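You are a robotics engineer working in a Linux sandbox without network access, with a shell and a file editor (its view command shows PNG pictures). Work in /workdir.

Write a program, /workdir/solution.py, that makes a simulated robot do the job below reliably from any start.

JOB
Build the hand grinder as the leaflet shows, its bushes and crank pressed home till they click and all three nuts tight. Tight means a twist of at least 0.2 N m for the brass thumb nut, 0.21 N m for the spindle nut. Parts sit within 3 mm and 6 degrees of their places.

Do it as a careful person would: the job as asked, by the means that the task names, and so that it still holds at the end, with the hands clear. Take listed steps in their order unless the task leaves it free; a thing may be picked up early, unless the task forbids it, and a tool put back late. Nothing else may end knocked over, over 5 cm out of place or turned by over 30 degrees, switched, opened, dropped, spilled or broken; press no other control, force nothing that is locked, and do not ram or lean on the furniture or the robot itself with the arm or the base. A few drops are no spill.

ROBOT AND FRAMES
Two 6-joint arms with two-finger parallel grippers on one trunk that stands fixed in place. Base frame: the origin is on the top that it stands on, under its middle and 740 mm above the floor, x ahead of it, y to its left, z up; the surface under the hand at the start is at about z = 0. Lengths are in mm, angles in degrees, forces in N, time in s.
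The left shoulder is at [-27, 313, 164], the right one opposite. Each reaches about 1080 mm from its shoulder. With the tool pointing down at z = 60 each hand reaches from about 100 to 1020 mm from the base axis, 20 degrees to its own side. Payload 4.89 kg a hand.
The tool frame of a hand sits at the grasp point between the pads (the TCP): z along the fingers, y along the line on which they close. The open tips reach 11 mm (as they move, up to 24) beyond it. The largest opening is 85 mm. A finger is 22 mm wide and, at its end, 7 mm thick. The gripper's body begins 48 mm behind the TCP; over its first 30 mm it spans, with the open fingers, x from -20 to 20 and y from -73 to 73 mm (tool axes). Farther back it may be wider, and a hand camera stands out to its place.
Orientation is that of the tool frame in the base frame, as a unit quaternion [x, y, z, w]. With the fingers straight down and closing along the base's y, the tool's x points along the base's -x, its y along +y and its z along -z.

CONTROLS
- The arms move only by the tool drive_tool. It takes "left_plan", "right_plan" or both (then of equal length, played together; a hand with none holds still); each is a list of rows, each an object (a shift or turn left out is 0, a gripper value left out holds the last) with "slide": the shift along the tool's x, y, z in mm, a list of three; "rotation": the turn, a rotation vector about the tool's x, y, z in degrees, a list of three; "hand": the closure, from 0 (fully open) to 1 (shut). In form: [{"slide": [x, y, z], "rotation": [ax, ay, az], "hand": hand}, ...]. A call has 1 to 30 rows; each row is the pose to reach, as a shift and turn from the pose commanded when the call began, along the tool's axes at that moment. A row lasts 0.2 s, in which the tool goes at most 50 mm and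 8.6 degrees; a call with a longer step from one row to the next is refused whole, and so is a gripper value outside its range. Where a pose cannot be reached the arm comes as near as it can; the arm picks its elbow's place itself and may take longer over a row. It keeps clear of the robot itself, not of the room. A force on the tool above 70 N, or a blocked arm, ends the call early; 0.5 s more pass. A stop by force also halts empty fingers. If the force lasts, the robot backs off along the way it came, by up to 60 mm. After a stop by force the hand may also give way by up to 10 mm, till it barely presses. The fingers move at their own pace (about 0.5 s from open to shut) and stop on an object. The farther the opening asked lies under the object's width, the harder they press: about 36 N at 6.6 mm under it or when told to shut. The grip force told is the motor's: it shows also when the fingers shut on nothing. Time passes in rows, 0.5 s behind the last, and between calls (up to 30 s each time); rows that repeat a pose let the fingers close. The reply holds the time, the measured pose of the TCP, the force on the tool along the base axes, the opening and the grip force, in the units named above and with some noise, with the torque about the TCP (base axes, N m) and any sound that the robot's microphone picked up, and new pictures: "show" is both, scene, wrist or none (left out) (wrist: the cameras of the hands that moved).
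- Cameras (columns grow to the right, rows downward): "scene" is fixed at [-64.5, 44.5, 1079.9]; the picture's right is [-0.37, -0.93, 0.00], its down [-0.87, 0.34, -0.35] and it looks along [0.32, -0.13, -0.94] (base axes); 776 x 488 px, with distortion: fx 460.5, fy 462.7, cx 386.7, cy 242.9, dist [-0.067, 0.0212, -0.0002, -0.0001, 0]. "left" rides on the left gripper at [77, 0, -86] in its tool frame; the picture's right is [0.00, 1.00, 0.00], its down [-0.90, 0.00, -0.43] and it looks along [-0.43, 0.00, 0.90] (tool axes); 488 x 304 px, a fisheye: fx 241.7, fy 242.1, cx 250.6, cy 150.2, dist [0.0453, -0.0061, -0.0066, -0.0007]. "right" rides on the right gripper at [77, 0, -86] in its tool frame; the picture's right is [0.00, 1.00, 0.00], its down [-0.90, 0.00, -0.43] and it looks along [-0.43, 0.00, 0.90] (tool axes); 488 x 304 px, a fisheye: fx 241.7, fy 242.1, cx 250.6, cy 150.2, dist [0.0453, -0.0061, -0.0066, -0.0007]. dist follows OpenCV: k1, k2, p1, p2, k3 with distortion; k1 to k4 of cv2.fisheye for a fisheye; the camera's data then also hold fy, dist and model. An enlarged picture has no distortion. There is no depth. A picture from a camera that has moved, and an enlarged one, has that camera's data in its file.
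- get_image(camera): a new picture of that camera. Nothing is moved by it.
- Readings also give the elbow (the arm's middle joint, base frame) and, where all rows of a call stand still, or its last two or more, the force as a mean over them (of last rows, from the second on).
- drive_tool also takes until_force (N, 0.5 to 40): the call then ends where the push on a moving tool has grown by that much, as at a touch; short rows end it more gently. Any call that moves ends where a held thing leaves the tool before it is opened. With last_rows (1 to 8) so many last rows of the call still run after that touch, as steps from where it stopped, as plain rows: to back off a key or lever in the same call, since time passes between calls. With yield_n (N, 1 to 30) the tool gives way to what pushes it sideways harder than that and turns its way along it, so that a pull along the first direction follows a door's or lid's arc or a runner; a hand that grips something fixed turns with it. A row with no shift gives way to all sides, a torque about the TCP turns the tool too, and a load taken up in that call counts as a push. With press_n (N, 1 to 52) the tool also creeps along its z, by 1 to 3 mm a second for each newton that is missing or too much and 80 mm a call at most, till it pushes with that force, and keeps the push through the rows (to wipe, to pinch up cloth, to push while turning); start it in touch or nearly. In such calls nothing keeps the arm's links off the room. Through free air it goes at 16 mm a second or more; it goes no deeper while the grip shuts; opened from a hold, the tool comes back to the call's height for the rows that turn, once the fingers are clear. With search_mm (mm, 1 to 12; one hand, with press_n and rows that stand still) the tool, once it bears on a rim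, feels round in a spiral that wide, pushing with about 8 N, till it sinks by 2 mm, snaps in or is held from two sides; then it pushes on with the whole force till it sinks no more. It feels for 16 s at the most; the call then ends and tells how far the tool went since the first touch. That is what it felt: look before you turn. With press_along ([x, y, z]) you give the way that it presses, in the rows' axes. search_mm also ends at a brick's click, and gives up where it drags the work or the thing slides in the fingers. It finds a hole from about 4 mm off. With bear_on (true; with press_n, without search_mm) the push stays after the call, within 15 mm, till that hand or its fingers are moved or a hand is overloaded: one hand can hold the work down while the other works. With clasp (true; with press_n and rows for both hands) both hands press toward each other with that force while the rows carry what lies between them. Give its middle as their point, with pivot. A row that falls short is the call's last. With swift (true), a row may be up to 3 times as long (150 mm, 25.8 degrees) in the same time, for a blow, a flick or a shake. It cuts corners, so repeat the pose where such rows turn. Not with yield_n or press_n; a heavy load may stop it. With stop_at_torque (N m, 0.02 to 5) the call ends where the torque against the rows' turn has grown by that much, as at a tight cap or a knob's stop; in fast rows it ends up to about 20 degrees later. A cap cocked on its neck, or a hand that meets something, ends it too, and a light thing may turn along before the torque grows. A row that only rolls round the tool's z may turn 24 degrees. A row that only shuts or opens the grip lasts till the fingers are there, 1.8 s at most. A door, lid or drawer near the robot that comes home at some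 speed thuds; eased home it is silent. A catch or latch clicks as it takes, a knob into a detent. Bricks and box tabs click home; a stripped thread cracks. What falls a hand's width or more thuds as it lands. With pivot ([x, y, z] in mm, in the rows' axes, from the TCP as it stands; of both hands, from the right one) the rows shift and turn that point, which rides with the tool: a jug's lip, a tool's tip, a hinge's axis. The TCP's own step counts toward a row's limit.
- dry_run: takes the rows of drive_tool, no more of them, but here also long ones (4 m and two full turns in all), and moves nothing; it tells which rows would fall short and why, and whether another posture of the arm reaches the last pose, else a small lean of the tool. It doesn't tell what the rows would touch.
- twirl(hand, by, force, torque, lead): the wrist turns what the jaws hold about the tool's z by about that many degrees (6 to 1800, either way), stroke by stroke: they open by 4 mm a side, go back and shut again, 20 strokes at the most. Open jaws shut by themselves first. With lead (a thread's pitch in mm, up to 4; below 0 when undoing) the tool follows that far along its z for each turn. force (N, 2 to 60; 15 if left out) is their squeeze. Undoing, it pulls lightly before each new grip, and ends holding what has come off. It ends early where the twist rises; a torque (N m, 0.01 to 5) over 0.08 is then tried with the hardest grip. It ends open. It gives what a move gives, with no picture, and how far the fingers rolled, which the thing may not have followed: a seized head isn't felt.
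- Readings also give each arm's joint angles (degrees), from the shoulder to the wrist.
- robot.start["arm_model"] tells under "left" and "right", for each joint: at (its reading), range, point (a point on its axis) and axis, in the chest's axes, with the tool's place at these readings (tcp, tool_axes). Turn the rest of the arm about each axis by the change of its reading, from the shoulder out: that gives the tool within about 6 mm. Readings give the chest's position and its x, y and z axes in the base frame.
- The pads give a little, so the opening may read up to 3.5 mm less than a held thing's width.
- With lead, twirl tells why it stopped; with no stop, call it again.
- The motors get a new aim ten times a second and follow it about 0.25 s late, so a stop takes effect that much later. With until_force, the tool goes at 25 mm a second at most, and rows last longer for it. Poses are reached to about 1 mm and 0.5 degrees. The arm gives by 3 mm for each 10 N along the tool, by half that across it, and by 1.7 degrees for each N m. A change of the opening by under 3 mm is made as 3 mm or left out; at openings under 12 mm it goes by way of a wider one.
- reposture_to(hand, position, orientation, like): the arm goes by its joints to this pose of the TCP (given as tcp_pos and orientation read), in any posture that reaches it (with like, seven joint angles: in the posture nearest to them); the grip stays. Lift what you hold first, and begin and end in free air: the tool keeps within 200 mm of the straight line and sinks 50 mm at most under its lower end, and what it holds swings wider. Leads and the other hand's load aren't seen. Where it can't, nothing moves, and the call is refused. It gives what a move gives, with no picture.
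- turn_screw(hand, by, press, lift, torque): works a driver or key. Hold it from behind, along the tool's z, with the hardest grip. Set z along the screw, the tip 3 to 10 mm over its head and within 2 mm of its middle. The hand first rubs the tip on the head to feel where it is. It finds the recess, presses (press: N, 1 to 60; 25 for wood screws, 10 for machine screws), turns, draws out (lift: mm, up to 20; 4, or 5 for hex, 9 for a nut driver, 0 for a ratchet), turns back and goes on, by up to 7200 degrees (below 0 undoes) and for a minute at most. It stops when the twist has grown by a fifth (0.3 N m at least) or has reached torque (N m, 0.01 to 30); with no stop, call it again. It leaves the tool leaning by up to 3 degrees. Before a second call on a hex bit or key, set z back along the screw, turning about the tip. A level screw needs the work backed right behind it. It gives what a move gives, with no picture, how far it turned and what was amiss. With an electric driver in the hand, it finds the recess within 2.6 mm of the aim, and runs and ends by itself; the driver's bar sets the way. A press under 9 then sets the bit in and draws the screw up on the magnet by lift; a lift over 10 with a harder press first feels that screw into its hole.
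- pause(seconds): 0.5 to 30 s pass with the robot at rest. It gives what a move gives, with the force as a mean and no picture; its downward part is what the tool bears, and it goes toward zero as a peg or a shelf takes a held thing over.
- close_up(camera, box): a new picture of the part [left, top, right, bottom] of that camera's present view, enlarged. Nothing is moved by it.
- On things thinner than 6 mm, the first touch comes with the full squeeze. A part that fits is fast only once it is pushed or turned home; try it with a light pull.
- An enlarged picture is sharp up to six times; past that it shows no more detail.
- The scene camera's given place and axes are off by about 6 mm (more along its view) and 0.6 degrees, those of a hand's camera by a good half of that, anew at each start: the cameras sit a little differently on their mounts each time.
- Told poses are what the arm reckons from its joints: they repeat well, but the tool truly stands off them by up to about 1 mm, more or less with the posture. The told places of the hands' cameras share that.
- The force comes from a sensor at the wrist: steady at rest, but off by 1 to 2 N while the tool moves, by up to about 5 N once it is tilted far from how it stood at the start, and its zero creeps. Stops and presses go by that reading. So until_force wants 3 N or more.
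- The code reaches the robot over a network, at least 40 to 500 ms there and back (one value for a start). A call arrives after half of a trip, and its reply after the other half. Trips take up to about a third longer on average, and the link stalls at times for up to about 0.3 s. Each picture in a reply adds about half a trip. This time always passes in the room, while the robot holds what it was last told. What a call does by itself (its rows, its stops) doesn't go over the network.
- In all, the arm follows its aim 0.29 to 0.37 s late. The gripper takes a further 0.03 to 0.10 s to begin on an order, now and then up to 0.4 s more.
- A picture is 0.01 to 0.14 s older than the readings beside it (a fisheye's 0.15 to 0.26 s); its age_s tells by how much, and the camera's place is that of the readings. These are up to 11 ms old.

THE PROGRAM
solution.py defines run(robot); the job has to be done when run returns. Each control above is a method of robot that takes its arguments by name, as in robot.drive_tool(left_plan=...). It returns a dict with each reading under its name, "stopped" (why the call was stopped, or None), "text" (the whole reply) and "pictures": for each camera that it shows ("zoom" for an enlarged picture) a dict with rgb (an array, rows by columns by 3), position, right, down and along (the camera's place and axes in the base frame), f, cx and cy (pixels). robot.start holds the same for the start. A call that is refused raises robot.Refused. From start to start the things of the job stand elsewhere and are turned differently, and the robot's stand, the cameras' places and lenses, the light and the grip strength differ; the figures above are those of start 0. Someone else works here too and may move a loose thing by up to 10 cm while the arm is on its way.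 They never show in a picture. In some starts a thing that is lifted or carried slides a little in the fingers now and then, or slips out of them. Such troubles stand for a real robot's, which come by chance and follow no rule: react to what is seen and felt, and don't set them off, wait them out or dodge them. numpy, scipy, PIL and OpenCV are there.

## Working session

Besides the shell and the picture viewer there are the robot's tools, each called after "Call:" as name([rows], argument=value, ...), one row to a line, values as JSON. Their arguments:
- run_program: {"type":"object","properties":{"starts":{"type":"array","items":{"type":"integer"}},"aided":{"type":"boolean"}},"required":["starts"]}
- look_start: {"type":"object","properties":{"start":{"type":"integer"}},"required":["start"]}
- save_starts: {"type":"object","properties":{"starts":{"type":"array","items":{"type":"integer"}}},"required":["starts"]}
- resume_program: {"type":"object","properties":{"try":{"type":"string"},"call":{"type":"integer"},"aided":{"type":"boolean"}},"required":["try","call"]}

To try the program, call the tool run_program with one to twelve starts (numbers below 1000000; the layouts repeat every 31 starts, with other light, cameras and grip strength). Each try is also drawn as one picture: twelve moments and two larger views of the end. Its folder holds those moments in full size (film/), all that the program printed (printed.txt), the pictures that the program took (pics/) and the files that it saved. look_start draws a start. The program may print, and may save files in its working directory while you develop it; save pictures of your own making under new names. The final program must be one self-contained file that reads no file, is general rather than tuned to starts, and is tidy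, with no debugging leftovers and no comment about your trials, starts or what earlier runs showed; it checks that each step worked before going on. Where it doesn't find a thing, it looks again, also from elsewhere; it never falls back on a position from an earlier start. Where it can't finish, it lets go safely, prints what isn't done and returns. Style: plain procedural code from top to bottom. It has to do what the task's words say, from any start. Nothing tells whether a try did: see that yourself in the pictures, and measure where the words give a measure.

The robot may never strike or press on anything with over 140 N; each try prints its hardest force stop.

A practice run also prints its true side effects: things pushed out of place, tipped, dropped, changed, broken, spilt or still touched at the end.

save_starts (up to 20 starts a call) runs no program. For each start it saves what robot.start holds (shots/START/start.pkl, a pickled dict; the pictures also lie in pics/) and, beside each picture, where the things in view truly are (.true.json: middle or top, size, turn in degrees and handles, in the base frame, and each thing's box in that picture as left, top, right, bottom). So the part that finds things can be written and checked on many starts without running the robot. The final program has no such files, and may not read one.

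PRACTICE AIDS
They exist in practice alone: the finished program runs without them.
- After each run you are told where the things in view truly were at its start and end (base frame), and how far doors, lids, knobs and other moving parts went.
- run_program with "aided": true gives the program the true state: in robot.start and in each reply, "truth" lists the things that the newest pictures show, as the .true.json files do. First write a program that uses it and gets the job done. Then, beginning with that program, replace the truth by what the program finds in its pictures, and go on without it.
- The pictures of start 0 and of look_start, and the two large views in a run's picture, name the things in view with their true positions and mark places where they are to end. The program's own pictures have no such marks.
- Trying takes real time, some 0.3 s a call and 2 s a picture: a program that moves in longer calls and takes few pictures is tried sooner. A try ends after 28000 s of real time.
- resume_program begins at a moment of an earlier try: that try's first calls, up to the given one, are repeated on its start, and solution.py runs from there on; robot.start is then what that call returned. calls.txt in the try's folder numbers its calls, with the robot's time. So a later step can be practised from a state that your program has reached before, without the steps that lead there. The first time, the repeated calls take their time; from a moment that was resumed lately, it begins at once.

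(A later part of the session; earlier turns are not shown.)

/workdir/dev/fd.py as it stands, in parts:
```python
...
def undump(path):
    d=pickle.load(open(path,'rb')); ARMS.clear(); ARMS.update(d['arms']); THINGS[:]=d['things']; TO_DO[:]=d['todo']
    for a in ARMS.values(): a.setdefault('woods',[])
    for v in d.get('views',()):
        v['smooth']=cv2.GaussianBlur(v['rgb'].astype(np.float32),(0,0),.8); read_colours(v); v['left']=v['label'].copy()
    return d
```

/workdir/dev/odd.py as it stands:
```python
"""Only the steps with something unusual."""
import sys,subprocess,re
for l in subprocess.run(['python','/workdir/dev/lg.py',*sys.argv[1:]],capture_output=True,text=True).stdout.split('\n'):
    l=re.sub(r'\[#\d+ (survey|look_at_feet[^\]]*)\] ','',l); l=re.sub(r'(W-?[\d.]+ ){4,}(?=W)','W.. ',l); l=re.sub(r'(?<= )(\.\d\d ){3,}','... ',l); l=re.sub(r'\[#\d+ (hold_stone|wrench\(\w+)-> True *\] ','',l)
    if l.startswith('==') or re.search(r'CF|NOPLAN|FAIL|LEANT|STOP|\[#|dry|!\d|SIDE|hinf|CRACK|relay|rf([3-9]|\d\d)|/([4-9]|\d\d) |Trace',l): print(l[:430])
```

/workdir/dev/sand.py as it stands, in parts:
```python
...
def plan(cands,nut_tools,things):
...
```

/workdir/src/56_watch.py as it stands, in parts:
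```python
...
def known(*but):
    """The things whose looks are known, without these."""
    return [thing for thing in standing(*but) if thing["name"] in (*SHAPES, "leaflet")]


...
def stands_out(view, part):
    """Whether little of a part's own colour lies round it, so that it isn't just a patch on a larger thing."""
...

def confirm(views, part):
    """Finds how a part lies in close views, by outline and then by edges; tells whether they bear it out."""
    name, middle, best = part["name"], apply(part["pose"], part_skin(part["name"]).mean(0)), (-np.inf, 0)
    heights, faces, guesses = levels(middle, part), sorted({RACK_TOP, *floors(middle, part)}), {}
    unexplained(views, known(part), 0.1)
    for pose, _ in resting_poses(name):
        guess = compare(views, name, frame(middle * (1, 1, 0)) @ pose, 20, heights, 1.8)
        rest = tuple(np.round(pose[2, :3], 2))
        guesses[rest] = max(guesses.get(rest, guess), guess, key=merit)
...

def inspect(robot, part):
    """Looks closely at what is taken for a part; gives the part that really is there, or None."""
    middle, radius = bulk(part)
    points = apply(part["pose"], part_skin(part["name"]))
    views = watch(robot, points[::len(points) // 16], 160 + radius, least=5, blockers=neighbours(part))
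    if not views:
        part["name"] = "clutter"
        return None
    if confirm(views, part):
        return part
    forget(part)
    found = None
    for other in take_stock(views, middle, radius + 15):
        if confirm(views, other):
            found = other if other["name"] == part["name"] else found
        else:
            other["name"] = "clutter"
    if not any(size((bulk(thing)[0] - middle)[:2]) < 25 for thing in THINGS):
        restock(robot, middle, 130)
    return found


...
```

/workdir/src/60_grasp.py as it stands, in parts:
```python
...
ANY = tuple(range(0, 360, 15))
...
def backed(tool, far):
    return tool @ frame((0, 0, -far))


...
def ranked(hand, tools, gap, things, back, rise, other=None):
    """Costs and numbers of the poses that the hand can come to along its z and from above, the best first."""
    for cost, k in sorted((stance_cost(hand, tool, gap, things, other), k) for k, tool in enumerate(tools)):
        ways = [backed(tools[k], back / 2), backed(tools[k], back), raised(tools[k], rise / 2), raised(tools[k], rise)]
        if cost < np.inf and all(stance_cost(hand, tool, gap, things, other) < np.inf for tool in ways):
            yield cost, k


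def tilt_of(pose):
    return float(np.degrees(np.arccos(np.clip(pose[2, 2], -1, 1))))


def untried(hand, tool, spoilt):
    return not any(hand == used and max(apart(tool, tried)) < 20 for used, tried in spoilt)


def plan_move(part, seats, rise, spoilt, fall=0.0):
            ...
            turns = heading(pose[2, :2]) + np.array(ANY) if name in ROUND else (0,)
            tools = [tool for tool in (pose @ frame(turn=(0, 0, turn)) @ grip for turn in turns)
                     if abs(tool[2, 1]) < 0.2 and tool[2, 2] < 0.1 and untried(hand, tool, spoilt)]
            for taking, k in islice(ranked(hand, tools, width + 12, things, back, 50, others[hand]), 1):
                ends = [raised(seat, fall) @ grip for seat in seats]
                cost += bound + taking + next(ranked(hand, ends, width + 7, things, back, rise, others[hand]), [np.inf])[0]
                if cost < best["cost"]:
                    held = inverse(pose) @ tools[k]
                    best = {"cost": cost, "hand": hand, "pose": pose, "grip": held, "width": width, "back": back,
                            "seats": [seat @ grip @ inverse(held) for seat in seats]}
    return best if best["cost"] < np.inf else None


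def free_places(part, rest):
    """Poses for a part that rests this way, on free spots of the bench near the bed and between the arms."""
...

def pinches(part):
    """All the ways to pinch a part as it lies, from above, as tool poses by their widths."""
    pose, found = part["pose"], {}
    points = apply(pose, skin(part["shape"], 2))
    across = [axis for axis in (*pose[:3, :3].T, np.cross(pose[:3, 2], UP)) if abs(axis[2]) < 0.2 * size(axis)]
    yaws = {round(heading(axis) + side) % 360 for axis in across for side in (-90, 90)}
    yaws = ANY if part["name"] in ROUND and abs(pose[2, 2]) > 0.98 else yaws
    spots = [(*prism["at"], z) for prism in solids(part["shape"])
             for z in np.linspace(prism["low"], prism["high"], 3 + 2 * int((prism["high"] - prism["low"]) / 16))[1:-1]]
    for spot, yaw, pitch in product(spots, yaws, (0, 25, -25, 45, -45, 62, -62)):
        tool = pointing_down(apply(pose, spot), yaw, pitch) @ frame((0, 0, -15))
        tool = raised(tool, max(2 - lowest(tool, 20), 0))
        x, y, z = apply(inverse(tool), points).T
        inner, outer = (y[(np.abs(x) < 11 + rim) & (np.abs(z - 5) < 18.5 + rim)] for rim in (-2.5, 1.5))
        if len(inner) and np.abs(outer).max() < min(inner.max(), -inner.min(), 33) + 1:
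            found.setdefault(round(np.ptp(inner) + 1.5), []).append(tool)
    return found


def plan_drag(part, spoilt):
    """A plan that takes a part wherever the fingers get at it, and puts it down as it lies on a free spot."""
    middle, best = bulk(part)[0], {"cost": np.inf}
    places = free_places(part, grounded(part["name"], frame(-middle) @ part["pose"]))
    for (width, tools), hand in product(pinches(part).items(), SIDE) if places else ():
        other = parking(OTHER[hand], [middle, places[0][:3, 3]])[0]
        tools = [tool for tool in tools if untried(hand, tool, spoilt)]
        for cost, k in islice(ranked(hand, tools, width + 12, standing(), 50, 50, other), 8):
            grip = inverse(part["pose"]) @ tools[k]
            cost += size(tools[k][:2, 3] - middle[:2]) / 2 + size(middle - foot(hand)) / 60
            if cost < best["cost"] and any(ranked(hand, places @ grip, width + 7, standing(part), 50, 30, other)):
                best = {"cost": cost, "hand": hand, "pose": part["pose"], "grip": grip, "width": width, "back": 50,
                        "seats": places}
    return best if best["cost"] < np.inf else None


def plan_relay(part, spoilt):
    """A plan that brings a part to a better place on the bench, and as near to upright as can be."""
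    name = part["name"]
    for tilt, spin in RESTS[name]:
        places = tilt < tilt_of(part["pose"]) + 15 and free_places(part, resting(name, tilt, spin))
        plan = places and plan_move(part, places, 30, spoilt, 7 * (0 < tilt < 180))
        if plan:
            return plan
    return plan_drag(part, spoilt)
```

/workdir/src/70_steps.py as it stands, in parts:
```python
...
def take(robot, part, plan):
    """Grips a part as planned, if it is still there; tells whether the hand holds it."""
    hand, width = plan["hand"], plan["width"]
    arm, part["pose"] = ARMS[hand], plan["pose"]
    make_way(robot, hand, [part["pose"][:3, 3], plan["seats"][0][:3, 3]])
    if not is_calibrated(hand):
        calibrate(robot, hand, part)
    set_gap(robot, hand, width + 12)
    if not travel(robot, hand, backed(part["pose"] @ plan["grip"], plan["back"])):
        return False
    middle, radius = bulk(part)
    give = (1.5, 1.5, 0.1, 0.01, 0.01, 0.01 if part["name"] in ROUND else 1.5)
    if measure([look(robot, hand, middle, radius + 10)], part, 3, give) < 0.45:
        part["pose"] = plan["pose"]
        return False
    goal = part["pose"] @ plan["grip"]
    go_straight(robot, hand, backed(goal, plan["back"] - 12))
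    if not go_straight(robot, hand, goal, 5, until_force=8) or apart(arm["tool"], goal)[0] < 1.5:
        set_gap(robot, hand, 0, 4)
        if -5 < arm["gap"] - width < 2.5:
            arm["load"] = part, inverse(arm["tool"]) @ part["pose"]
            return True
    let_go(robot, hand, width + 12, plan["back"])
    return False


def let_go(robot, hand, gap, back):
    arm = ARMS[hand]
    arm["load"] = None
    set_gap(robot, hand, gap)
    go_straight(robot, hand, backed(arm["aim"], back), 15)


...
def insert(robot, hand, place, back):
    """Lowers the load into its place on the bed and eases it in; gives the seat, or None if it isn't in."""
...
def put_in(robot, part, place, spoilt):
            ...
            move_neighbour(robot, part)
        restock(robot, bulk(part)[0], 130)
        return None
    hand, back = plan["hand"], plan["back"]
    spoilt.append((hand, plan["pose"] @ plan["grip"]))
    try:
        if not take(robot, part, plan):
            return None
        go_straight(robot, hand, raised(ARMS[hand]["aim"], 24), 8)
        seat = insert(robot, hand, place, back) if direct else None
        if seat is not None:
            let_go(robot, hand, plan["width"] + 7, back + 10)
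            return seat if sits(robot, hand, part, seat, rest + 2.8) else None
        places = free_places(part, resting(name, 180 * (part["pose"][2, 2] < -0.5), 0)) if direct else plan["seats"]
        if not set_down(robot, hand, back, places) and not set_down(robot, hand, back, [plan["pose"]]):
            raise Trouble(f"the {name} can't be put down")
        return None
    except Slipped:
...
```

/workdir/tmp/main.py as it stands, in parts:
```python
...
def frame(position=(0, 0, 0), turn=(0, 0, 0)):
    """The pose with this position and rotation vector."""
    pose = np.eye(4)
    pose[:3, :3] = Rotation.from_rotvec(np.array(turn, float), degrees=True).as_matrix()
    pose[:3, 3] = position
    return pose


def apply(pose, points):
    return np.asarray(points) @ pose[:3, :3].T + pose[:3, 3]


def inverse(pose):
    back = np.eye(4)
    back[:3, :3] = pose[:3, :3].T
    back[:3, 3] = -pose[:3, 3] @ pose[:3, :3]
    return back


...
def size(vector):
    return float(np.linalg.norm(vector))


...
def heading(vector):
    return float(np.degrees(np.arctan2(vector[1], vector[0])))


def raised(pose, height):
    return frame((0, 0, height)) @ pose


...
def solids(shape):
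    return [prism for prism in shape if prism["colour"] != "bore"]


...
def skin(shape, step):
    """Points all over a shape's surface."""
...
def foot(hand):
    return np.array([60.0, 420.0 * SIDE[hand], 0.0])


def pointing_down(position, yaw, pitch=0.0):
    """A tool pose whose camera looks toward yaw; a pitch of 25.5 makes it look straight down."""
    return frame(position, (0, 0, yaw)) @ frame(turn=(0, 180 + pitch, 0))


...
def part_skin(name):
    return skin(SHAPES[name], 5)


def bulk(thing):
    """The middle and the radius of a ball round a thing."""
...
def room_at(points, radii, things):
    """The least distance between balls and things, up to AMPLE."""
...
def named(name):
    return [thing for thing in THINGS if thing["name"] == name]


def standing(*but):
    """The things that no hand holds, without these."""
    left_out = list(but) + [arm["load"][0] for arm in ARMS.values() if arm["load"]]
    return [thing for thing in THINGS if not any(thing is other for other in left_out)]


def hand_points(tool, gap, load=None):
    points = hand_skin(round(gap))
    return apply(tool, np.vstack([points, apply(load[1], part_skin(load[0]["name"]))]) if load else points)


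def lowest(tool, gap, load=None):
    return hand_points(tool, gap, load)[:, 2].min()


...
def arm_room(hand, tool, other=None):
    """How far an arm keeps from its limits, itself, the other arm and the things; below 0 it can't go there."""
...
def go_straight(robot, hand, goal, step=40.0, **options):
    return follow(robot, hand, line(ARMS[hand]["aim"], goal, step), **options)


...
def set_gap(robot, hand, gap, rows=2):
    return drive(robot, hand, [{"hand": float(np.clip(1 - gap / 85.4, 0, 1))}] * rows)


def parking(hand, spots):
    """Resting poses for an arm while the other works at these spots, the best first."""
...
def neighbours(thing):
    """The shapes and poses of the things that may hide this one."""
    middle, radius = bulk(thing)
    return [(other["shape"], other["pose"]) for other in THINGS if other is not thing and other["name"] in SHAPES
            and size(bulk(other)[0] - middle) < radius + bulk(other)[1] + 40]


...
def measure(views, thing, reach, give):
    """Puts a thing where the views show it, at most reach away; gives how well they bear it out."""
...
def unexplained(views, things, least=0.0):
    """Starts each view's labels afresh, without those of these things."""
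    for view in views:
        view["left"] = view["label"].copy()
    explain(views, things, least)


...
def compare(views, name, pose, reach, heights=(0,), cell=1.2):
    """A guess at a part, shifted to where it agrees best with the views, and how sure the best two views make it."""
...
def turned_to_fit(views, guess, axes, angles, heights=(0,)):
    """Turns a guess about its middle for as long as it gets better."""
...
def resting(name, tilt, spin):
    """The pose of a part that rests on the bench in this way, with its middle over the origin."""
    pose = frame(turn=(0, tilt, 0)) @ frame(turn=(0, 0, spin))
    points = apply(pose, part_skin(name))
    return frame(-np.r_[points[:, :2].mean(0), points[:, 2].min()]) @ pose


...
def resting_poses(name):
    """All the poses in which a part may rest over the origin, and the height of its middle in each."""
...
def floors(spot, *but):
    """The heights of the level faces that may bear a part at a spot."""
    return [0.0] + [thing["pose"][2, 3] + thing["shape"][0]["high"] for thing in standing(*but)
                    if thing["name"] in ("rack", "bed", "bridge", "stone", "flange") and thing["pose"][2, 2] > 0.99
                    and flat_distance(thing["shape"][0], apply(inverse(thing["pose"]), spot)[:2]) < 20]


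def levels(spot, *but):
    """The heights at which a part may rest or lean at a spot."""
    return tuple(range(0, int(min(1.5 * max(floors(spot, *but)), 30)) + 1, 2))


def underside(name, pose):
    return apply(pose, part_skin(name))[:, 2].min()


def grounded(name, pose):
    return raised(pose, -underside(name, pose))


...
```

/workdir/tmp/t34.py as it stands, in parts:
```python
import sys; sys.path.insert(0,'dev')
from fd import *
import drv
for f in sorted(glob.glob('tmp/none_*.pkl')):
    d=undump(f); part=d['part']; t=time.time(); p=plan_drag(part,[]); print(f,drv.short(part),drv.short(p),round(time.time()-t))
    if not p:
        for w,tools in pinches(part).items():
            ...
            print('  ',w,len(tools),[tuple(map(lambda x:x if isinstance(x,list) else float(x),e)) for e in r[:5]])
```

View /workdir/tmp/a.png

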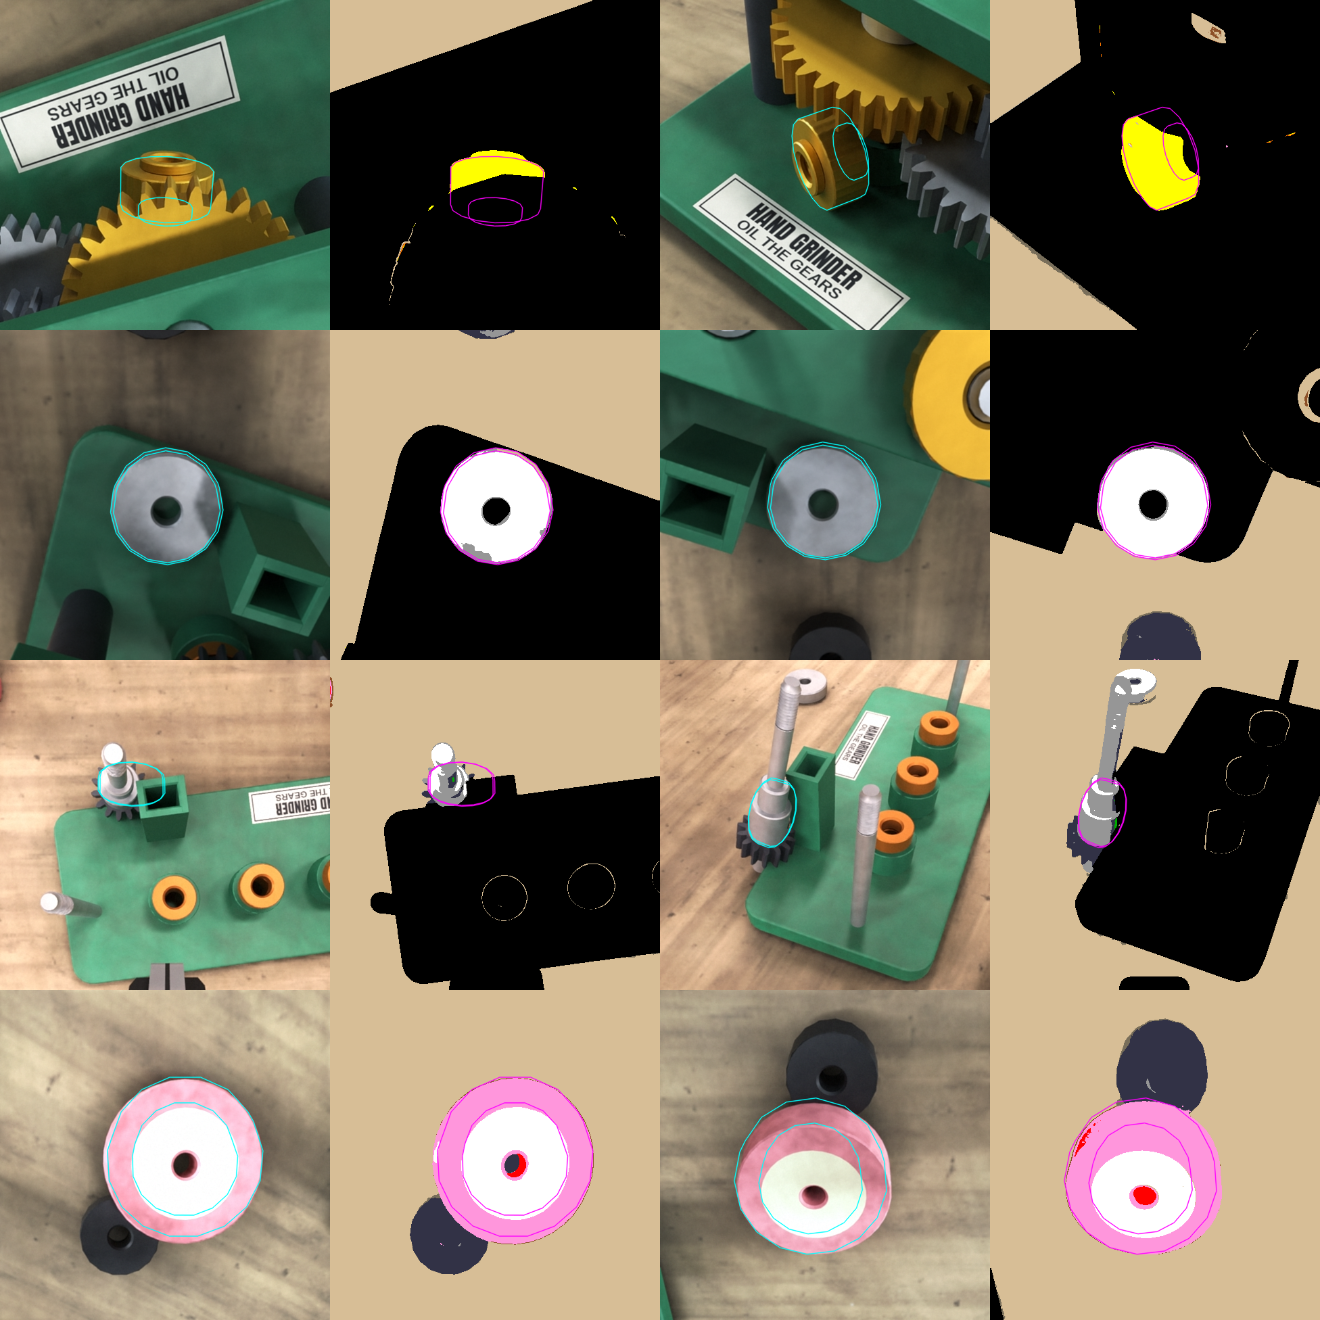

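```bash
cd /workdir; cat tmp/t15.py; python - <<'E'
def sub(f,a,b):
    s=open('src/'+f).read(); assert s.count(a)==1,(f,a,s.count(a)); open('src/'+f,'w').write(s.replace(a,b))
s=open('src/60_grasp.py').read()
a=s.index('def pinches'); b=s.index('def plan_relay')
s=s[:a]+'''def pinches(part):
    """All the ways to pinch a part as it lies, from above, as tool poses by their widths."""
    pose, found = part["pose"], {}
    points = apply(pose, skin(part["shape"], 2))
    across = [axis for axis in (*pose[:3, :3].T, np.cross(pose[:3, 2], UP)) if abs(axis[2]) < 0.3 * size(axis)]
    yaws = {round(heading(axis) + side) % 360 for axis in across for side in (-90, 90)}
    yaws = ANY if part["name"] in ROUND and abs(pose[2, 2]) > 0.96 else yaws
    spots = [(*prism["at"], z) for prism in solids(part["shape"])
             for z in np.linspace(prism["low"], prism["high"], 3 + 2 * int((prism["high"] - prism["low"]) / 16))[1:-1]]
    for spot, yaw, pitch, short in product(spots, yaws, (0, 25, -25, 45, -45, 62, -62), (15, 20)):
        tool = pointing_down(apply(pose, spot), yaw, pitch) @ frame((0, 0, -short))
        tool = raised(tool, max(points[:, 2].min() + 1.2 - lowest(tool, 20), 0))
        x, y, z = apply(inverse(tool), points).T
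        inner, outer = (y[(np.abs(x) < 11 + rim) & (np.abs(z - 5) < 18.5 + rim)] for rim in (-2, 1.5))
        if len(inner) and np.abs(outer).max() < min(inner.max(), -inner.min(), 33) + 1.5:
            found.setdefault(round(np.ptp(inner) + 1.5), []).append(tool)
    return found


def plan_drag(part, spoilt):
    """A plan that takes a part wherever the fingers get at it, and puts it down as it lies on a free spot."""
    middle, points, best = bulk(part)[0], apply(part["pose"], part_skin(part["name"])), {"cost": np.inf}
    places = free_places(part, grounded(part["name"], frame(-middle) @ part["pose"]))
    for (width, tools), hand in product(pinches(part).items(), SIDE) if places else ():
        other = parking(OTHER[hand], [middle, places[0][:3, 3]])[0]
        tools = [tool for tool in tools if untried(hand, tool, spoilt)]
        for cost, k in islice(ranked(hand, tools, width + 5, standing(), 50, 0, other), 12):
            grip, lift = inverse(part["pose"]) @ tools[k], -50 * tools[k][:3, 2]
            cost += size(tools[k][:2, 3] - middle[:2]) / 2 + size(middle - foot(hand)) / 60
            cost -= 10 * min(0, *(room_at(points + share * lift, 0, standing(part)) for share in (0.2, 0.4, 0.7)))
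            if cost < best["cost"] and any(ranked(hand, places @ grip, width + 7, standing(part), 50, 30, other)):
                best = {"cost": cost, "hand": hand, "pose": part["pose"], "grip": grip, "width": width, "gap": width + 5,
                        "back": 50, "lift": lift, "seats": places}
    return best if best["cost"] < np.inf else None


'''+s[b:]
open('src/60_grasp.py','w').write(s)
sub('60_grasp.py','''"grip": held, "width": width, "back": back,
                            "seats": [seat''','''"grip": held, "width": width, "gap": width + 12,
                            "back": back, "lift": 24 * UP, "seats": [seat''')
sub('70_steps.py','''    set_gap(robot, hand, width + 12)
    if not travel''','''    set_gap(robot, hand, plan["gap"])
    if not travel''')
sub('70_steps.py','''    let_go(robot, hand, width + 12, plan["back"])''','''    let_go(robot, hand, plan["gap"], plan["back"])''')
sub('70_steps.py','''        go_straight(robot, hand, raised(ARMS[hand]["aim"], 24), 8)
''','''        go_straight(robot, hand, frame(plan["lift"]) @ ARMS[hand]["aim"], 8)
''')
E
cat > tmp/t35.py <<'E'
import sys; sys.path.insert(0,'dev')
from fd import *
import drv
for run,name,at in (('046_start66','thumb nut',(211,-99)),('046_start67','flange',(240,93))):
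    d=undump(f'runs/{run}/end.pkl'); part=min(named(name),key=lambda p:size(bulk(p)[0][:2]-at))
    t=time.time(); p=plan_drag(part,[]); print(run,drv.short(part),drv.short(p),round(time.time()-t))
    if not p:
        for w,tools in pinches(part).items():
            r=sorted(((round(min(room_at(hand_points(backed(t,b),w+5),0,standing()) for b in (0,25,50)),1),[round(max(arm_room(h,t,parking(OTHER[h],[t[:3,3]])[0]),-999)) for h in SIDE],round(180-tilt_of(t))) for t in tools),reverse=True)
            print('  ',w,len(tools),[tuple(map(lambda x:x if isinstance(x,list) else float(x),e)) for e in r[:5]])
E
python tmp/t35.py; python tmp/t34.py | cut -c1-200
```

```text
"""confirm on all recorded close views; tilted ones, or all with 'all'."""
import sys; sys.path.insert(0,'dev')
from fd import *
import glob
mode=sys.argv[1]
for f in sorted(glob.glob('runs/0[345]*/i[0-9]*.pkl')):
    d=pickle.load(open(f,'rb')); p=d['thing']; c=bulk(p)[0]
    T=[t for t in d['truth'] if NAMES.get(t['name'])==p['name'] and size(c[:2]-t['centre'][:2])<40]
    t=min(T,key=lambda t:size(c-t['centre'])) if T else None
    kind='ghost' if t is None else 'tilted' if t['tilt']>3 else 'level'
    if kind!=mode or not d['truth']: continue
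    d=undump(f); part=[x for x in THINGS if x['name']==p['name'] and size(x['pose']-p['pose'])<1e-6][0]; V=d['views']
    t0=time.time(); ok=confirm(V,part); dt=time.time()-t0
    ag=measure(V,dict(part),0,(.1,.1,.1,.01,.01,.01))
    print(f[5:],p['name'],ok,f"ag{ag:.2f} s{part['sure']:.2f} t{tilt(part['pose'])}",t and (t['tilt'],round(size(bulk(part)[0]-t['centre']),1)),f'{dt:.1f}s',flush=True)
046_start66 thumb nut(202.0,-94.0,28.8 t90.4 y115)s0.72 plan[right c71 w28 b50 pitch28 tool(224.2,-107.9,38.1 t118.0 y148)] 2
046_start67 flange(240.7,91.9,13.9 t0.0 y-0)s0.90 None 11
   35 480 [(-6.5, [27, 27], 25.0), (-6.5, [27, 27], 25.0), (-6.5, [27, 27], 25.0), (-6.5, [27, 27], 25.0), (-6.7, [27, 27], 62.0)]
   34 96 [(-6.6, [27, -11], 25.0), (-6.6, [27, -11], 25.0), (-6.9, [27, -18], 45.0), (-6.9, [27, -18], 45.0), (-7.4, [27, 27], 25.0)]
tmp/none_2_30.pkl flange(379.0,-126.9,16.7 t90.0 y-99)s0.90 plan[right c40 w10 b50 pitch90 tool(378.4,-130.9,31.7 t180.0 y171)] 4
tmp/none_2_45.pkl pillar(522.0,-245.5,0.0 t0.0 y-136)s0.77 plan[right c50 w19 b50 pitch45 tool(522.0,-256.1,26.2 t135.0 y-90)] 15
tmp/none_2_48.pkl flange(114.4,-334.3,16.7 t90.0 y157)s0.64 plan[right c41 w10 b50 pitch90 tool(114.8,-322.9,27.3 t135.0 y-113)] 3
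tmp/none_2_90.pkl spindle nut(253.0,-196.8,-0.0 t0.0 y-177)s0.88 None 10
   32 576 [(0.4, -3.9, [-86, -109], 62.0), (0.4, -3.9, [-86, -109], 62.0), (-1.6, -3.9, [-82, -109], 62.0), (-1.6, -3.9, [-82, -109], 62.0), (-3.3, 2.9, [27, 13], 0.0)]
```

```bash
cd /workdir; export OMP_NUM_THREADS=1 OPENBLAS_NUM_THREADS=1; sed -i "s#runs/0\[345\]\*/i\[0-9\]\*.pkl#runs/04[0-9]*/i[0-9]*.pkl#" tmp/t15.py; (timeout 560 python tmp/t15.py tilted > tmp/b_tilted.txt 2>&1 & timeout 560 python tmp/t15.py ghost > tmp/b_ghost.txt 2>&1; wait); wc -l tmp/b_*.txt; grep False tmp/b_tilted.txt; grep True tmp/b_ghost.txt
```

```text
   88 tmp/b_ghost.txt
  128 tmp/b_tilted.txt
  216 total
044_start48/i347.pkl pinion False ag0.38 s0.68 t78 (66, 14.6) 3.4s
044_start48/i439.pkl pinion False ag0.44 s0.52 t116 (66, 42.0) 3.4s
046_start63/i244.pkl pinion False ag0.43 s0.61 t78 (71, 10.2) 3.1s
046_start67/i658.pkl drive gear False ag0.37 s0.53 t30 (26, 1.1) 3.0s
046_start68/i390.pkl pinion False ag0.38 s0.31 t100 (14, 53.7) 3.5s
046_start68/i507.pkl pinion False ag0.40 s0.42 t99 (14, 36.0) 2.0s
046_start73/i706.pkl stone False ag0.24 s0.83 t0 (15, 7.1) 1.7s
046_start73/i802.pkl stone False ag0.20 s0.67 t0 (15, 7.2) 1.6s
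046_start73/i895.pkl stone False ag0.25 s0.68 t0 (15, 7.0) 1.6s
041_start17/i691.pkl spindle nut True ag0.86 s0.97 t0 None 0.1s
041_start17/i816.pkl crank True ag0.64 s0.63 t0 None 1.2s
041_start5/i814.pkl crank True ag0.74 s0.74 t0 None 0.9s
042_start1/i722.pkl crank True ag0.54 s0.59 t0 None 1.2s
042_start11/i623.pkl spindle nut True ag0.89 s0.95 t0 None 0.1s
042_start11/i726.pkl crank True ag0.65 s0.63 t0 None 1.2s
042_start13/i865.pkl crank True ag0.68 s0.69 t0 None 1.0s
042_start18/i759.pkl crank True ag0.72 s0.66 t0 None 1.0s
042_start2/i665.pkl crank True ag0.57 s0.67 t0 None 1.1s
042_start3/i601.pkl spindle nut True ag0.83 s0.95 t0 None 0.1s
042_start3/i714.pkl crank True ag0.65 s0.71 t0 None 1.1s
042_start4/i649.pkl spindle nut True ag0.89 s0.94 t0 None 0.1s
042_start4/i809.pkl crank True ag0.67 s0.74 t0 None 0.8s
042_start6/i721.pkl spindle nut True ag0.88 s0.92 t0 None 0.1s
042_start6/i839.pkl crank True ag0.67 s0.64 t0 None 1.0s
043_start0/i618.pkl spindle nut True ag0.90 s0.95 t0 None 0.1s
043_start0/i767.pkl crank True ag0.73 s0.70 t0 None 0.8s
043_start0/i793.pkl crank True ag0.72 s0.72 t22 None 1.4s
043_start10/i572.pkl spindle nut True ag0.90 s0.95 t0 None 0.1s
043_start10/i703.pkl crank True ag0.74 s0.72 t0 None 1.1s
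043_start12/i580.pkl spindle nut True ag0.89 s0.96 t0 None 0.1s
043_start12/i695.pkl crank True ag0.66 s0.69 t0 None 1.2s
043_start15/i721.pkl crank True ag0.71 s0.69 t0 None 1.0s
043_start8/i1000.pkl crank True ag0.63 s0.64 t0 None 0.9s
043_start8/i697.pkl spindle nut True ag0.85 s0.94 t0 None 0.1s
043_start9/i640.pkl spindle nut True ag0.89 s0.94 t0 None 0.1s
043_start9/i823.pkl crank True ag0.65 s0.67 t0 None 1.2s
044_start45/i1082.pkl crank True ag0.69 s0.76 t0 None 1.1s
044_start45/i821.pkl spindle nut True ag0.85 s0.97 t0 None 0.1s
044_start45/i863.pkl spindle nut True ag0.71 s0.82 t0 None 0.1s
044_start45/i899.pkl spindle nut True ag0.86 s0.91 t0 None 0.1s
044_start45/i939.pkl spindle nut True ag0.87 s0.93 t180 None 0.2s
044_start45/i968.pkl spindle nut True ag0.86 s0.96 t0 None 0.7s
046_start62/i1129.pkl crank True ag0.73 s0.74 t0 None 0.9s
046_start62/i1257.pkl crank True ag0.72 s0.73 t21 None 2.0s
046_start62/i924.pkl spindle nut True ag0.88 s0.77 t0 None 0.2s
046_start62/i939.pkl spindle nut True ag0.88 s0.82 t0 None 0.2s
046_start62/i958.pkl spindle nut True ag0.85 s0.83 t0 None 0.1s
046_start64/i830.pkl crank True ag0.67 s0.72 t0 None 1.1s
046_start65/i753.pkl spindle nut True ag0.85 s0.90 t0 None 0.1s
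046_start65/i865.pkl crank True ag0.70 s0.76 t0 None 1.1s
046_start70/i752.pkl spindle nut True ag0.88 s0.97 t0 None 0.1s
046_start70/i922.pkl crank True ag0.71 s0.70 t0 None 1.5s
046_start71/i733.pkl spindle nut True ag0.87 s0.98 t0 None 0.1s
046_start71/i906.pkl crank True ag0.71 s0.71 t0 None 1.1s
046_start75/i773.pkl spindle nut True ag0.88 s0.98 t0 None 0.1s
046_start75/i806.pkl spindle nut True ag0.87 s0.95 t0 None 0.1s
046_start75/i915.pkl crank True ag0.73 s0.77 t0 None 1.0s
046_start80/i887.pkl crank True ag0.73 s0.69 t0 None 1.0s
```

```bash
cd /workdir; export OMP_NUM_THREADS=1 OPENBLAS_NUM_THREADS=1; python - <<'E'
s=open('src/56_watch.py').read()
a=s.index('def confirm'); b=s.index('def inspect')
s=s[:a]+'''def settle(views, part, guess, faces, leaning, turn):
    """Draws a guess, turned a little, onto the edges; gives how well edges and outline agree, and the pose."""
    name, level = part["name"], abs(guess["pose"][2, 2]) > 0.999 and not leaning
    if not (level and name in ROUND):
        guess = turned_to_fit(views, guess, np.eye(3) if leaning else [UP], (10, 5, 2))
    middle, low = apply(guess["pose"], part_skin(name).mean(0)), underside(name, guess["pose"])
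    firm = [z for z in faces if not leaning and abs(low - z) < (2.5 if level else 6)]
    part["pose"] = frame(middle, turn * UP) @ frame(-middle) @ raised(guess["pose"], firm[0] - low if firm else 0)
    give = (4, 4, 0.1, 0.01, 0.01) if firm and level else (4, 4, 4, 4, 4) if leaning else (4, 4, 4, 1, 1)
    if not level:
        shafts, wheels = ([p for p in part["shape"] if bool(p["teeth"]) == toothed] for toothed in (False, True))
        for reach in (4, 2):
            others = neighbours(part) + [(wheels, part["pose"])]
            part["pose"] = fit(views, shafts, part["pose"], np.array([*give, 4]), others=others, reach=reach)
    agreed = measure(views, part, 2 * level, (*give, 0.01 if level and name in ROUND else 4))
    return agreed, compare(views, name, part["pose"], 2)["sure"], part["pose"]


def resting_guesses(views, part, middle, heights, faces):
    """The best guesses at a part that rests in one of its own ways near this middle."""
    name, guesses = part["name"], {}
    for pose, _ in resting_poses(name):
        guess = compare(views, name, frame(middle * (1, 1, 0)) @ pose, 20, heights, 1.8)
        rest = tuple(np.round(pose[2, :3], 2))
        guesses[rest] = max(guesses.get(rest, guess), guess, key=merit)
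    upright = grounded(name, guesses[0, 0, 1]["pose"])
    return [*sorted(guesses.values(), key=merit, reverse=True)[:2], compare(views, name, part["pose"], 6),
            *(compare(views, name, raised(upright, z), 14) for z in faces)]


def leaning_guesses(views, name, middle, heights):
    """The best guesses at a part that leans on something near this middle, in whatever way."""
    spins = (0,) if name in ROUND else range(0, 360, 90)
    guesses = [compare(views, name, frame(middle * (1, 1, 0), yaw * UP) @ resting(name, tilt, spin), 45, heights[::2], 2.4)
               for tilt, spin, yaw in product(range(14, 180, 14), spins, range(0, 360, 24))]
    guesses = [turned_to_fit(views, guess, np.eye(3), (8, 4), (-3, 0, 3))
               for guess in sorted(guesses, key=merit, reverse=True)[:8]]
    return sorted(guesses, key=merit, reverse=True)[:4]


def confirm(views, part):
    """Finds how a part lies in close views, by outline and then by edges; tells whether they bear it out."""
    middle, fits = apply(part["pose"], part_skin(part["name"]).mean(0)), []
    heights, faces = levels(middle, part), sorted({RACK_TOP, *floors(middle, part)})
    unexplained(views, known(part), 0.1)
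    for turn, guess, leaning in product((0, 6, -6), resting_guesses(views, part, middle, heights, faces), (False, True)):
        level = abs(guess["pose"][2, 2]) > 0.999
        if not (level and leaning or turn and (level or max(fits)[0] > 0.55)):
            fits.append(settle(views, part, guess, faces, leaning, turn))
            if fits[-1][0] > 0.75 and fits[-1][1] > 0.6:
                break
    if max(agreed for agreed, _, _ in fits) < 0.55 and neighbours(part):
        leaning = [settle(views, part, guess, faces, True, 0) for guess in leaning_guesses(views, part["name"], middle, heights)]
        fits += [fitted for fitted in leaning if min(fitted[:2]) > 0.5]
    agreed, part["sure"], part["pose"] = max(fits, key=lambda fitted: fitted[0] + fitted[1] / 2)
    unexplained(views, named("bed") + named("leaflet"))
    return agreed > 0.66 or agreed > 0.45 and part["sure"] > 0.35 and any(stands_out(view, part) for view in views)


'''+s[b:]
s=s.replace("max(fits)[0] > 0.55","max(agreed for agreed, _, _ in fits) > 0.55")
open('src/56_watch.py','w').write(s)
E
(timeout 570 python tmp/t15.py tilted > tmp/c_tilted.txt 2>&1 & timeout 570 python tmp/t15.py ghost > tmp/c_ghost.txt 2>&1; wait); wc -l tmp/c_*.txt; grep -h "False\|Error" tmp/c_tilted.txt;  echo; grep False tmp/b_tilted.txt | cut -d' ' -f1 | while read f; do grep $f tmp/c_tilted.txt; done; grep -c True tmp/b_ghost.txt tmp/c_ghost.txt; grep True tmp/c_ghost.txt | grep -v "crank\|spindle"; awk '{print $NF}' tmp/c_ghost.txt | sort -n | tail -3
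```

```text
   88 tmp/c_ghost.txt
  128 tmp/c_tilted.txt
  216 total

044_start48/i347.pkl pinion True ag0.70 s0.86 t66 (66, 1.9) 4.8s
044_start48/i439.pkl pinion True ag0.68 s0.83 t66 (66, 2.7) 5.3s
046_start63/i244.pkl pinion True ag0.63 s0.70 t70 (71, 0.5) 4.9s
046_start67/i658.pkl drive gear True ag0.72 s0.57 t26 (26, 0.6) 5.4s
046_start68/i390.pkl pinion True ag0.76 s0.75 t14 (14, 0.5) 4.7s
046_start68/i507.pkl pinion True ag0.72 s0.83 t14 (14, 0.4) 3.5s
046_start73/i706.pkl stone True ag0.84 s0.84 t165 (15, 0.7) 3.1s
046_start73/i802.pkl stone True ag0.83 s0.75 t165 (15, 0.1) 2.7s
046_start73/i895.pkl stone True ag0.79 s0.76 t164 (15, 0.1) 2.7s
tmp/b_ghost.txt:49
tmp/c_ghost.txt:50
6.6s
6.9s
7.0s
```

```bash
cd /workdir; diff <(cut -d' ' -f1-4 tmp/b_ghost.txt | sed 's/ ag.*//') <(cut -d' ' -f1-4 tmp/c_ghost.txt| sed 's/ ag.*//'); python dev/odd.py 046_start62 046_start63 046_start64 046_start65 046_start67 | cut -c1-400
```

```text
66c66
< 046_start62/i1156.pkl crank False
---
> 046_start62/i1156.pkl crank True
== 046_start62
#88 137s bush : .84 CT.92 Lc71 .08 TAKEFAIL#98 ... CF0.28/t97.6 <bush 131.1,136.1,14.4 #104> [#104 restock([193, 125, 11] 130)] .85 CT.70 Rc79 .87 .85 rf0/1 s1.9 ... h2.43 snap 
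#186 318s bush : ... CT.54 Rc79 .86 [#208 insert RAISED Slipped] [#208 DROP bush(221.1,55.9,21.5 t0.1 y3)s0.54 low 21 from bed 110] [#212 restock([221, 56, 32] 130 [bush])] [#230 recover -> None [('double gear', [424.0, 228.0, 31.0], 33)]] .85 CT.93 Lc70 .86 STOP#250(['stopped in row 9 (left hand): the held thing left the tool; the commanded pose is now th) [#250 insert RAISED Slipped] [#250 DROP 
#415 708s pillar : .88 CT.73 Rc41 .91 [#431 insert RAISED Slipped] [#431 DROP pillar(187.7,2.1,42.3 t0.2 y31)s0.73 low 42 from bed 52] [#435 restock([188, 2, 70] 130 [pillar])] [#455 recover -> None []] .86 CT.77 Rc42 .90 .81 rf0/0 s0.0 ... h-0.14 
#593 1182s thumb nut : .89 CT.94 Rc50 .92 [#615 insert RAISED Slipped] [#615 DROP thumb nut(115.5,7.7,128.4 t0.1 y67)s0.94 low 128 from bed 92] ... hinf ... hinf ... hinf [#628 sits(right thumb nut(115.5,7.7,128.4 t0.1 y67)s0.94 (-92.0,0.0,80.8 t0.0 y105) 10.30) -> False] [#630 restock([116, 8, 135] 130 [thumb nut])] [#648 restock([116, 8, 135] 320 [thumb nut])] [#682 recover -> None [('brass thum
#824 1900s stone : .86 CT.83 Rc82p25 .88 dry dry !1 dry !1 .82 !1 rf0/0 s-0.1 ... h-0.69 
#857 1963s flange : .79 CT.82 Rc141p38 ... SIDE rf1/0 s-0.0 ... h0.17 
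#889 2014s spindle nut : .88 CT.96 Rc48 .93 [#906 insert RAISED Slipped] [#906 DROP spindle nut(364.1,-183.2,42.7 t0.1 y53)s0.96 low 43 from bed 220] [#910 restock([364, -183, 50] 130 [spindle nut])] [#917 recover -> None []] ... CT.77 Rc65 .88 TAKEFAIL#932 ... CT.82 Lc70 .90 TAKEFAIL#949 .85 CT.83 Rc85 .88 .78 rf0/0 s7.0 ... h6.41 ... h6.56 T T ... h0.64 W.. W0.43 ... h-0.68 
#1072 2506s tool rest : ... CF.01 <tool rest 59.4,-7.1,22.0 #1085> [#1085 restock([59, -7, 62] 130)] ... CT.50 Rc43 .89 .79 rf0/0 s0.2 ... h0.24 
#1123 2591s crank : ... CT.74 Rc53 .70 dry [#1139 bring(right [(152.1,-20.9,97.8 t0.0 y142)] 40 27) -> None  cpu8  !1 travels failed, first r(120.7,4.2,183.6 t1] !1 [#1139 insert -> None  cpu8] [#1139 set_down(right 40 [48])] rf0/0 s-0.5 ... CF.70/t142.0 <crank 344.7,-94.8,15.6 #1156> ... CF.68 <crank 350.3,-89.7,0.0 #1156> [#1156 restock([188, -50, 0] 900 [crank])] ... CF.64 <crank 349.7,-90.8,-0
== 046_start63
#202 381s pinion : ... CT.74 Rc27 .78 [#224 insert RAISED Slipped] [#224 DROP pinion(187.4,-171.3,66.2 t0.2 y23)s0.74 low 66 from bed 57] [#228 restock([188, -171, 122] 130 [pinion])] [#238 recover -> None [('pinion spindle', [164.0, -179.0, 27.0], 71)]] ... CF.61/t78.4 <pinion 196.4,-220.8,5.9 #244> ... CF.61/t78.4 <pinion 196.4,-220.8,5.8 #244> [#244 restock([165, -119, 0] 900 [pinion])] dry .34
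#457 865s drive gear : .86 CT.71 Lc31 .88 [#478 insert RAISED Slipped] [#478 DROP drive gear(125.5,4.6,21.7 t0.1 y24)s0.71 low 22 from bed 130] [#482 restock([126, 5, 68] 130 [drive gear])] [#492 recover -> None [('drive gear', [151.0, 15.0, 35.0], 46)]] ... CT.80/t46.0 Lc76p38 ... SIDE rf0/0 s-0.6 ... h-0.64 
#600 1273s thumb nut : .93 CT.93 Rc56 .91 dry dry !1 dry !1 dry !1 .80 !1 rf0/0 s7.7 ... h7.08 ... h7.38 T T T! ... h-0.46 
#650 1558s flange : .79 CT.74 Rc53 .84 [#667 insert RAISED Slipped] [#667 DROP flange(208.4,-104.4,162.9 t0.1 y-11)s0.74 low 163 from bed 46] ... hinf ... hinf ... hinf [#679 sits(right flange(208.4,-104.4,162.9 t0.1 y-11)s0.74 (46.0,0.0,83.0 t0.0 y-30) 2.80) -> False] [#681 restock([208, -104, 167] 130 [flange])] [#697 recover -> None [('steel flange', [263.0, -133.0, 19.0], 180)] cpu5] .81 CT.90
#736 1712s stone : .89 CT.80 Rc56p12 .94 .80 rf3/1 s-0.5 ... h-0.79 
#770 1776s flange : .84 CT.78 Rc71 .89 .83 rf0/0 s7.6 w w w w STOP#797(['stopped in row 5 (right hand): the held thing left the tool; the commanded pose is now t) [#797 insert RAISED Slipped] [#797 DROP flange(208.6,-105.2,139.8 t0.1 y49)s0.78 low 140 from bed 46] ... h-0.06 [#802 recover -> (46.0,0.0,107.3 t0.0 y30) [('steel flange', [209.0, -106.0, 87.0], 180)]] 
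#928 2222s tool rest : .87 CT.78 Rc40 .83 [#945 insert RAISED Slipped] [#945 DROP tool rest(251.7,-185.3,31.3 t0.1 y8)s0.78 low 31 from bed 109] [#949 restock([252, -185, 73] 130 [tool rest])] !1 [#967 recover -> None [('steel flange', [208.0, -106.0, 87.0], 180), ('tool rest', [261.0, -200.0, 9.0], 84)] cpu6] ... CT.77/t84.0 NOPLAN NOPLAN NOPLAN Rc63p90 Rc63p90(relay) .77 [#984 set_down(right 40 
== 046_start64
#86 155s bush : dry .86 !1 CT.91 Rc115p25 .86 STOP#103(['stopped in row 5 (right hand): the held thing left the tool; the commanded pose is now t) [#103 insert RAISED Slipped] [#103 DROP bush(146.6,-616.7,42.3 t0.9 y21)s0.91 low 42 from bed 180] [#107 restock([146, -617, 53] 130 [bush])] [#117 recover -> None [('bronze bush', [104.0, -607.0, 11.0], 180)]] .78 CT.89/t180.0 NOPLAN NOPLAN Rc155p130 R
#174 335s bush : .75 CT.96/t75.7 Rc144p50 .79 .82 NOSIDE rf3/1 s2.8 ... h1.60 snap 
#238 448s pinion : ... CT.70 Rc28 .80 [#255 insert RAISED Slipped] [#255 DROP pinion(229.6,-596.7,23.1 t0.2 y-5)s0.70 low 23 from bed 96] [#259 restock([230, -597, 79] 130 [pinion])] [#269 recover -> None [('pinion spindle', [251.0, -647.0, 18.0], 87)]] ... CT.75/t86.7 Rc194p76 .69 .87 NOSIDE rf1/0 s0.2 ... h-0.52 
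#375 695s drive gear : .86 CT.70 Rc29 .18 TAKEFAIL#386 ... CF0.44/t60.0 <drive gear 452.7,-400.4,42.2 #392> .75 .75 CT.63/t45.9 [#392 restock([393, -376, 46] 130)] Rc87p25 .88 [#414 insert RAISED Slipped] [#414 DROP drive gear(457.0,-435.1,25.5 t41.3 y-146)s0.63 low 22 from bed 139] [#418 restock([438, -459, 60] 130 [drive gear])] [#425 recover -> None [('drive gear', [441.0, -442.0, 35.0], 46)]] 
#564 1384s flange : .79 CT.85 Rc58 .85 [#580 insert RAISED Slipped] [#580 DROP flange(329.5,-637.3,167.0 t0.1 y13)s0.85 low 167 from bed 74] [#584 restock([329, -637, 171] 130 [flange])] [#600 recover -> None [] cpu3] .83 CT.73 Rc54 .87 .85 rf0/0 s0.2 ... h0.53 
#758 1922s tool rest : .92 CT.85 Rc46 .87 [#776 insert RAISED Slipped] [#776 DROP tool rest(276.8,-687.4,31.4 t0.2 y-93)s0.85 low 31 from bed 132] [#780 restock([277, -687, 73] 130 [tool rest])] [#794 recover -> None []] .85 CT.75 Rc42 .88 .83 rf2/0 s-1.5 ... h0.49 
#821 2030s crank : LEANT#826 .65 !1 ... CT.72 Rc58 .73 .77 rf0/0 s1.5 ... h3.27 snap 
== 046_start65
#125 241s bush : .85 CT.78 Rc81 .85 [#146 insert RAISED Slipped] [#146 DROP bush(165.3,55.4,22.2 t0.1 y6)s0.78 low 22 from bed 141] [#150 restock([165, 55, 33] 130 [bush])] [#164 recover -> None []] .86 CT.64 Lc70 .87 .86 rf1/1 s2.0 ... h1.98 snap 
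#286 529s pillar : .86 CT.70 Rc41 .93 [#303 insert RAISED Slipped] [#303 DROP pillar(311.5,57.4,126.0 t0.2 y39)s0.70 low 126 from bed 91] ... hinf ... hinf ... hinf [#315 sits(right pillar(311.5,57.4,126.0 t0.2 y39)s0.70 (92.0,0.0,14.4 t0.0 y-30) 2.80) -> False] [#317 restock([311, 57, 154] 130 [pillar])] [#341 recover -> None [] cpu5] ... CT.61 Lc139p25 .93 TAKEFAIL#355 ... CT.58 Rc177p38 ... SID
#479 927s thumb nut : .89 CT.93 Rc56 .88 [#498 insert RAISED Slipped] [#498 DROP thumb nut(201.3,27.7,41.6 t0.2 y21)s0.93 low 42 from bed 97] [#502 restock([201, 28, 49] 130 [thumb nut])] [#520 recover -> None []] .91 CT.93 Rc51 .89 .79 rf1/0 s7.5 ... h7.25 ... h7.18 T T T ... h-0.68 ... h-0.75 T! ... h-0.40 
#675 1597s flange : .81 CT.76 Lc80 .90 [#695 insert RAISED Slipped] [#695 DROP flange(324.7,-36.4,137.9 t0.1 y20)s0.76 low 138 from bed 46] [#699 restock([325, -36, 142] 130 [flange])] dry !1 [#720 recover -> None [] cpu4] ... CT.85 Rc88 .86 .82 rf0/0 s-0.1 ... h0.29 
== 046_start67
.80 [#104 shift_bed() -> True bed(178.9,152.3,-0.0 t0.0 y-8)s0.90] ... CF.55/t133.8 <drive gear 86.2,562.7,52.8 #165> ... CT.67/t45.9 [#165 restock([134, 537, 46] 130)] [#176 clear_shoulders() -> True  cpu10] 
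#176 377s bush : .85 CT.91 Lc72 .83 STOP#192(['stopped in row 10 (left hand): the held thing left the tool; the commanded pose is now t) [#192 insert RAISED Slipped] [#192 DROP bush(226.5,145.5,51.2 t0.2 y-20)s0.91 low 51 from bed 46] ... hinf ... hinf ... hinf [#205 sits(left bush(226.5,145.5,51.2 t0.2 y-20)s0.91 (46.0,0.0,15.0 t0.0 y0) 15.80) -> False] [#207 restock([226, 145, 62] 130 [bush])] [
#312 656s pinion : ... CT.75/t98.5 NOPLAN NOPLAN Lc153p130 Lc153p130(relay) .65 [#331 set_down(left 40 [36])] rf38/27 s-1.7 ... CT.82/t98.3 Rc138p62 .69 [#364 insert RAISED Slipped] [#364 DROP pinion(279.8,50.4,45.2 t28.2 y95)s0.82 low 43 from bed 128] [#368 restock([277, 76, 94] 130 [pinion])] [#381 recover -> None [('pinion spindle', [318.0, 107.0, 12.0], 98)]] ... CT.71/t101.0 NOPLAN NOPLAN NOP
#471 1024s pillar : .84 CT.63 Lc43 .84 STOP#493(['stopped in row 3 (left hand): the held thing left the tool; the commanded pose is now th) [#493 insert RAISED Slipped] [#493 DROP pillar(363.3,4.5,55.1 t0.0 y1)s0.63 low 55 from bed 240] [#497 restock([363, 5, 83] 130 [pillar])] [#504 recover -> None []] .85 CT.66 Rc43 .91 .75 rf2/1 s-1.0 ... h-0.38 
#536 1166s pillar : .86 CT.62 Rc42 .93 .84 rf15/11 NOSIDE !1 rf14/10 s71.2 w w w w .86 NOSIDE rf2/2 s70.1 w w w w .85 NOSIDE rf4/9 s-1.5 ... h-0.33 
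#588 1278s drive gear : ... CT.66/t45.8 Lc60p25 .89 [#609 insert RAISED Slipped] [#609 DROP drive gear(158.2,189.7,80.4 t1.4 y31)s0.66 low 80 from bed 32] [#613 restock([159, 189, 126] 130 [drive gear])] [#622 restock([159, 189, 126] 320 [drive gear])] [#652 recover -> None [('drive gear', [185.0, 204.0, 43.0], 26)] cpu10] ... CF.52/t29.7 <drive gear 186.9,226.2,4.1 #658> ... CF.53/t29.6 <drive ge
#883 2232s flange : .81 CT.79 Lc57 .84 thud [#904 insert RAISED Slipped] [#904 DROP flange(233.2,122.7,161.7 t0.2 y53)s0.79 low 162 from bed 64] [#908 restock([233, 123, 166] 130 [flange])] [#924 recover -> None [] cpu3] ... CT.89 NOPLAN NOPLAN NOPLAN(relay) .85 CT.91 Rc43 Rc43(relay) .90 [#949 set_down(right 32 [48])] rf0/0 s-1.1 [#958 restock([241, 92, 19] 130)] ... CT.86 NOPLAN NOPLAN NOPLAN(re
```

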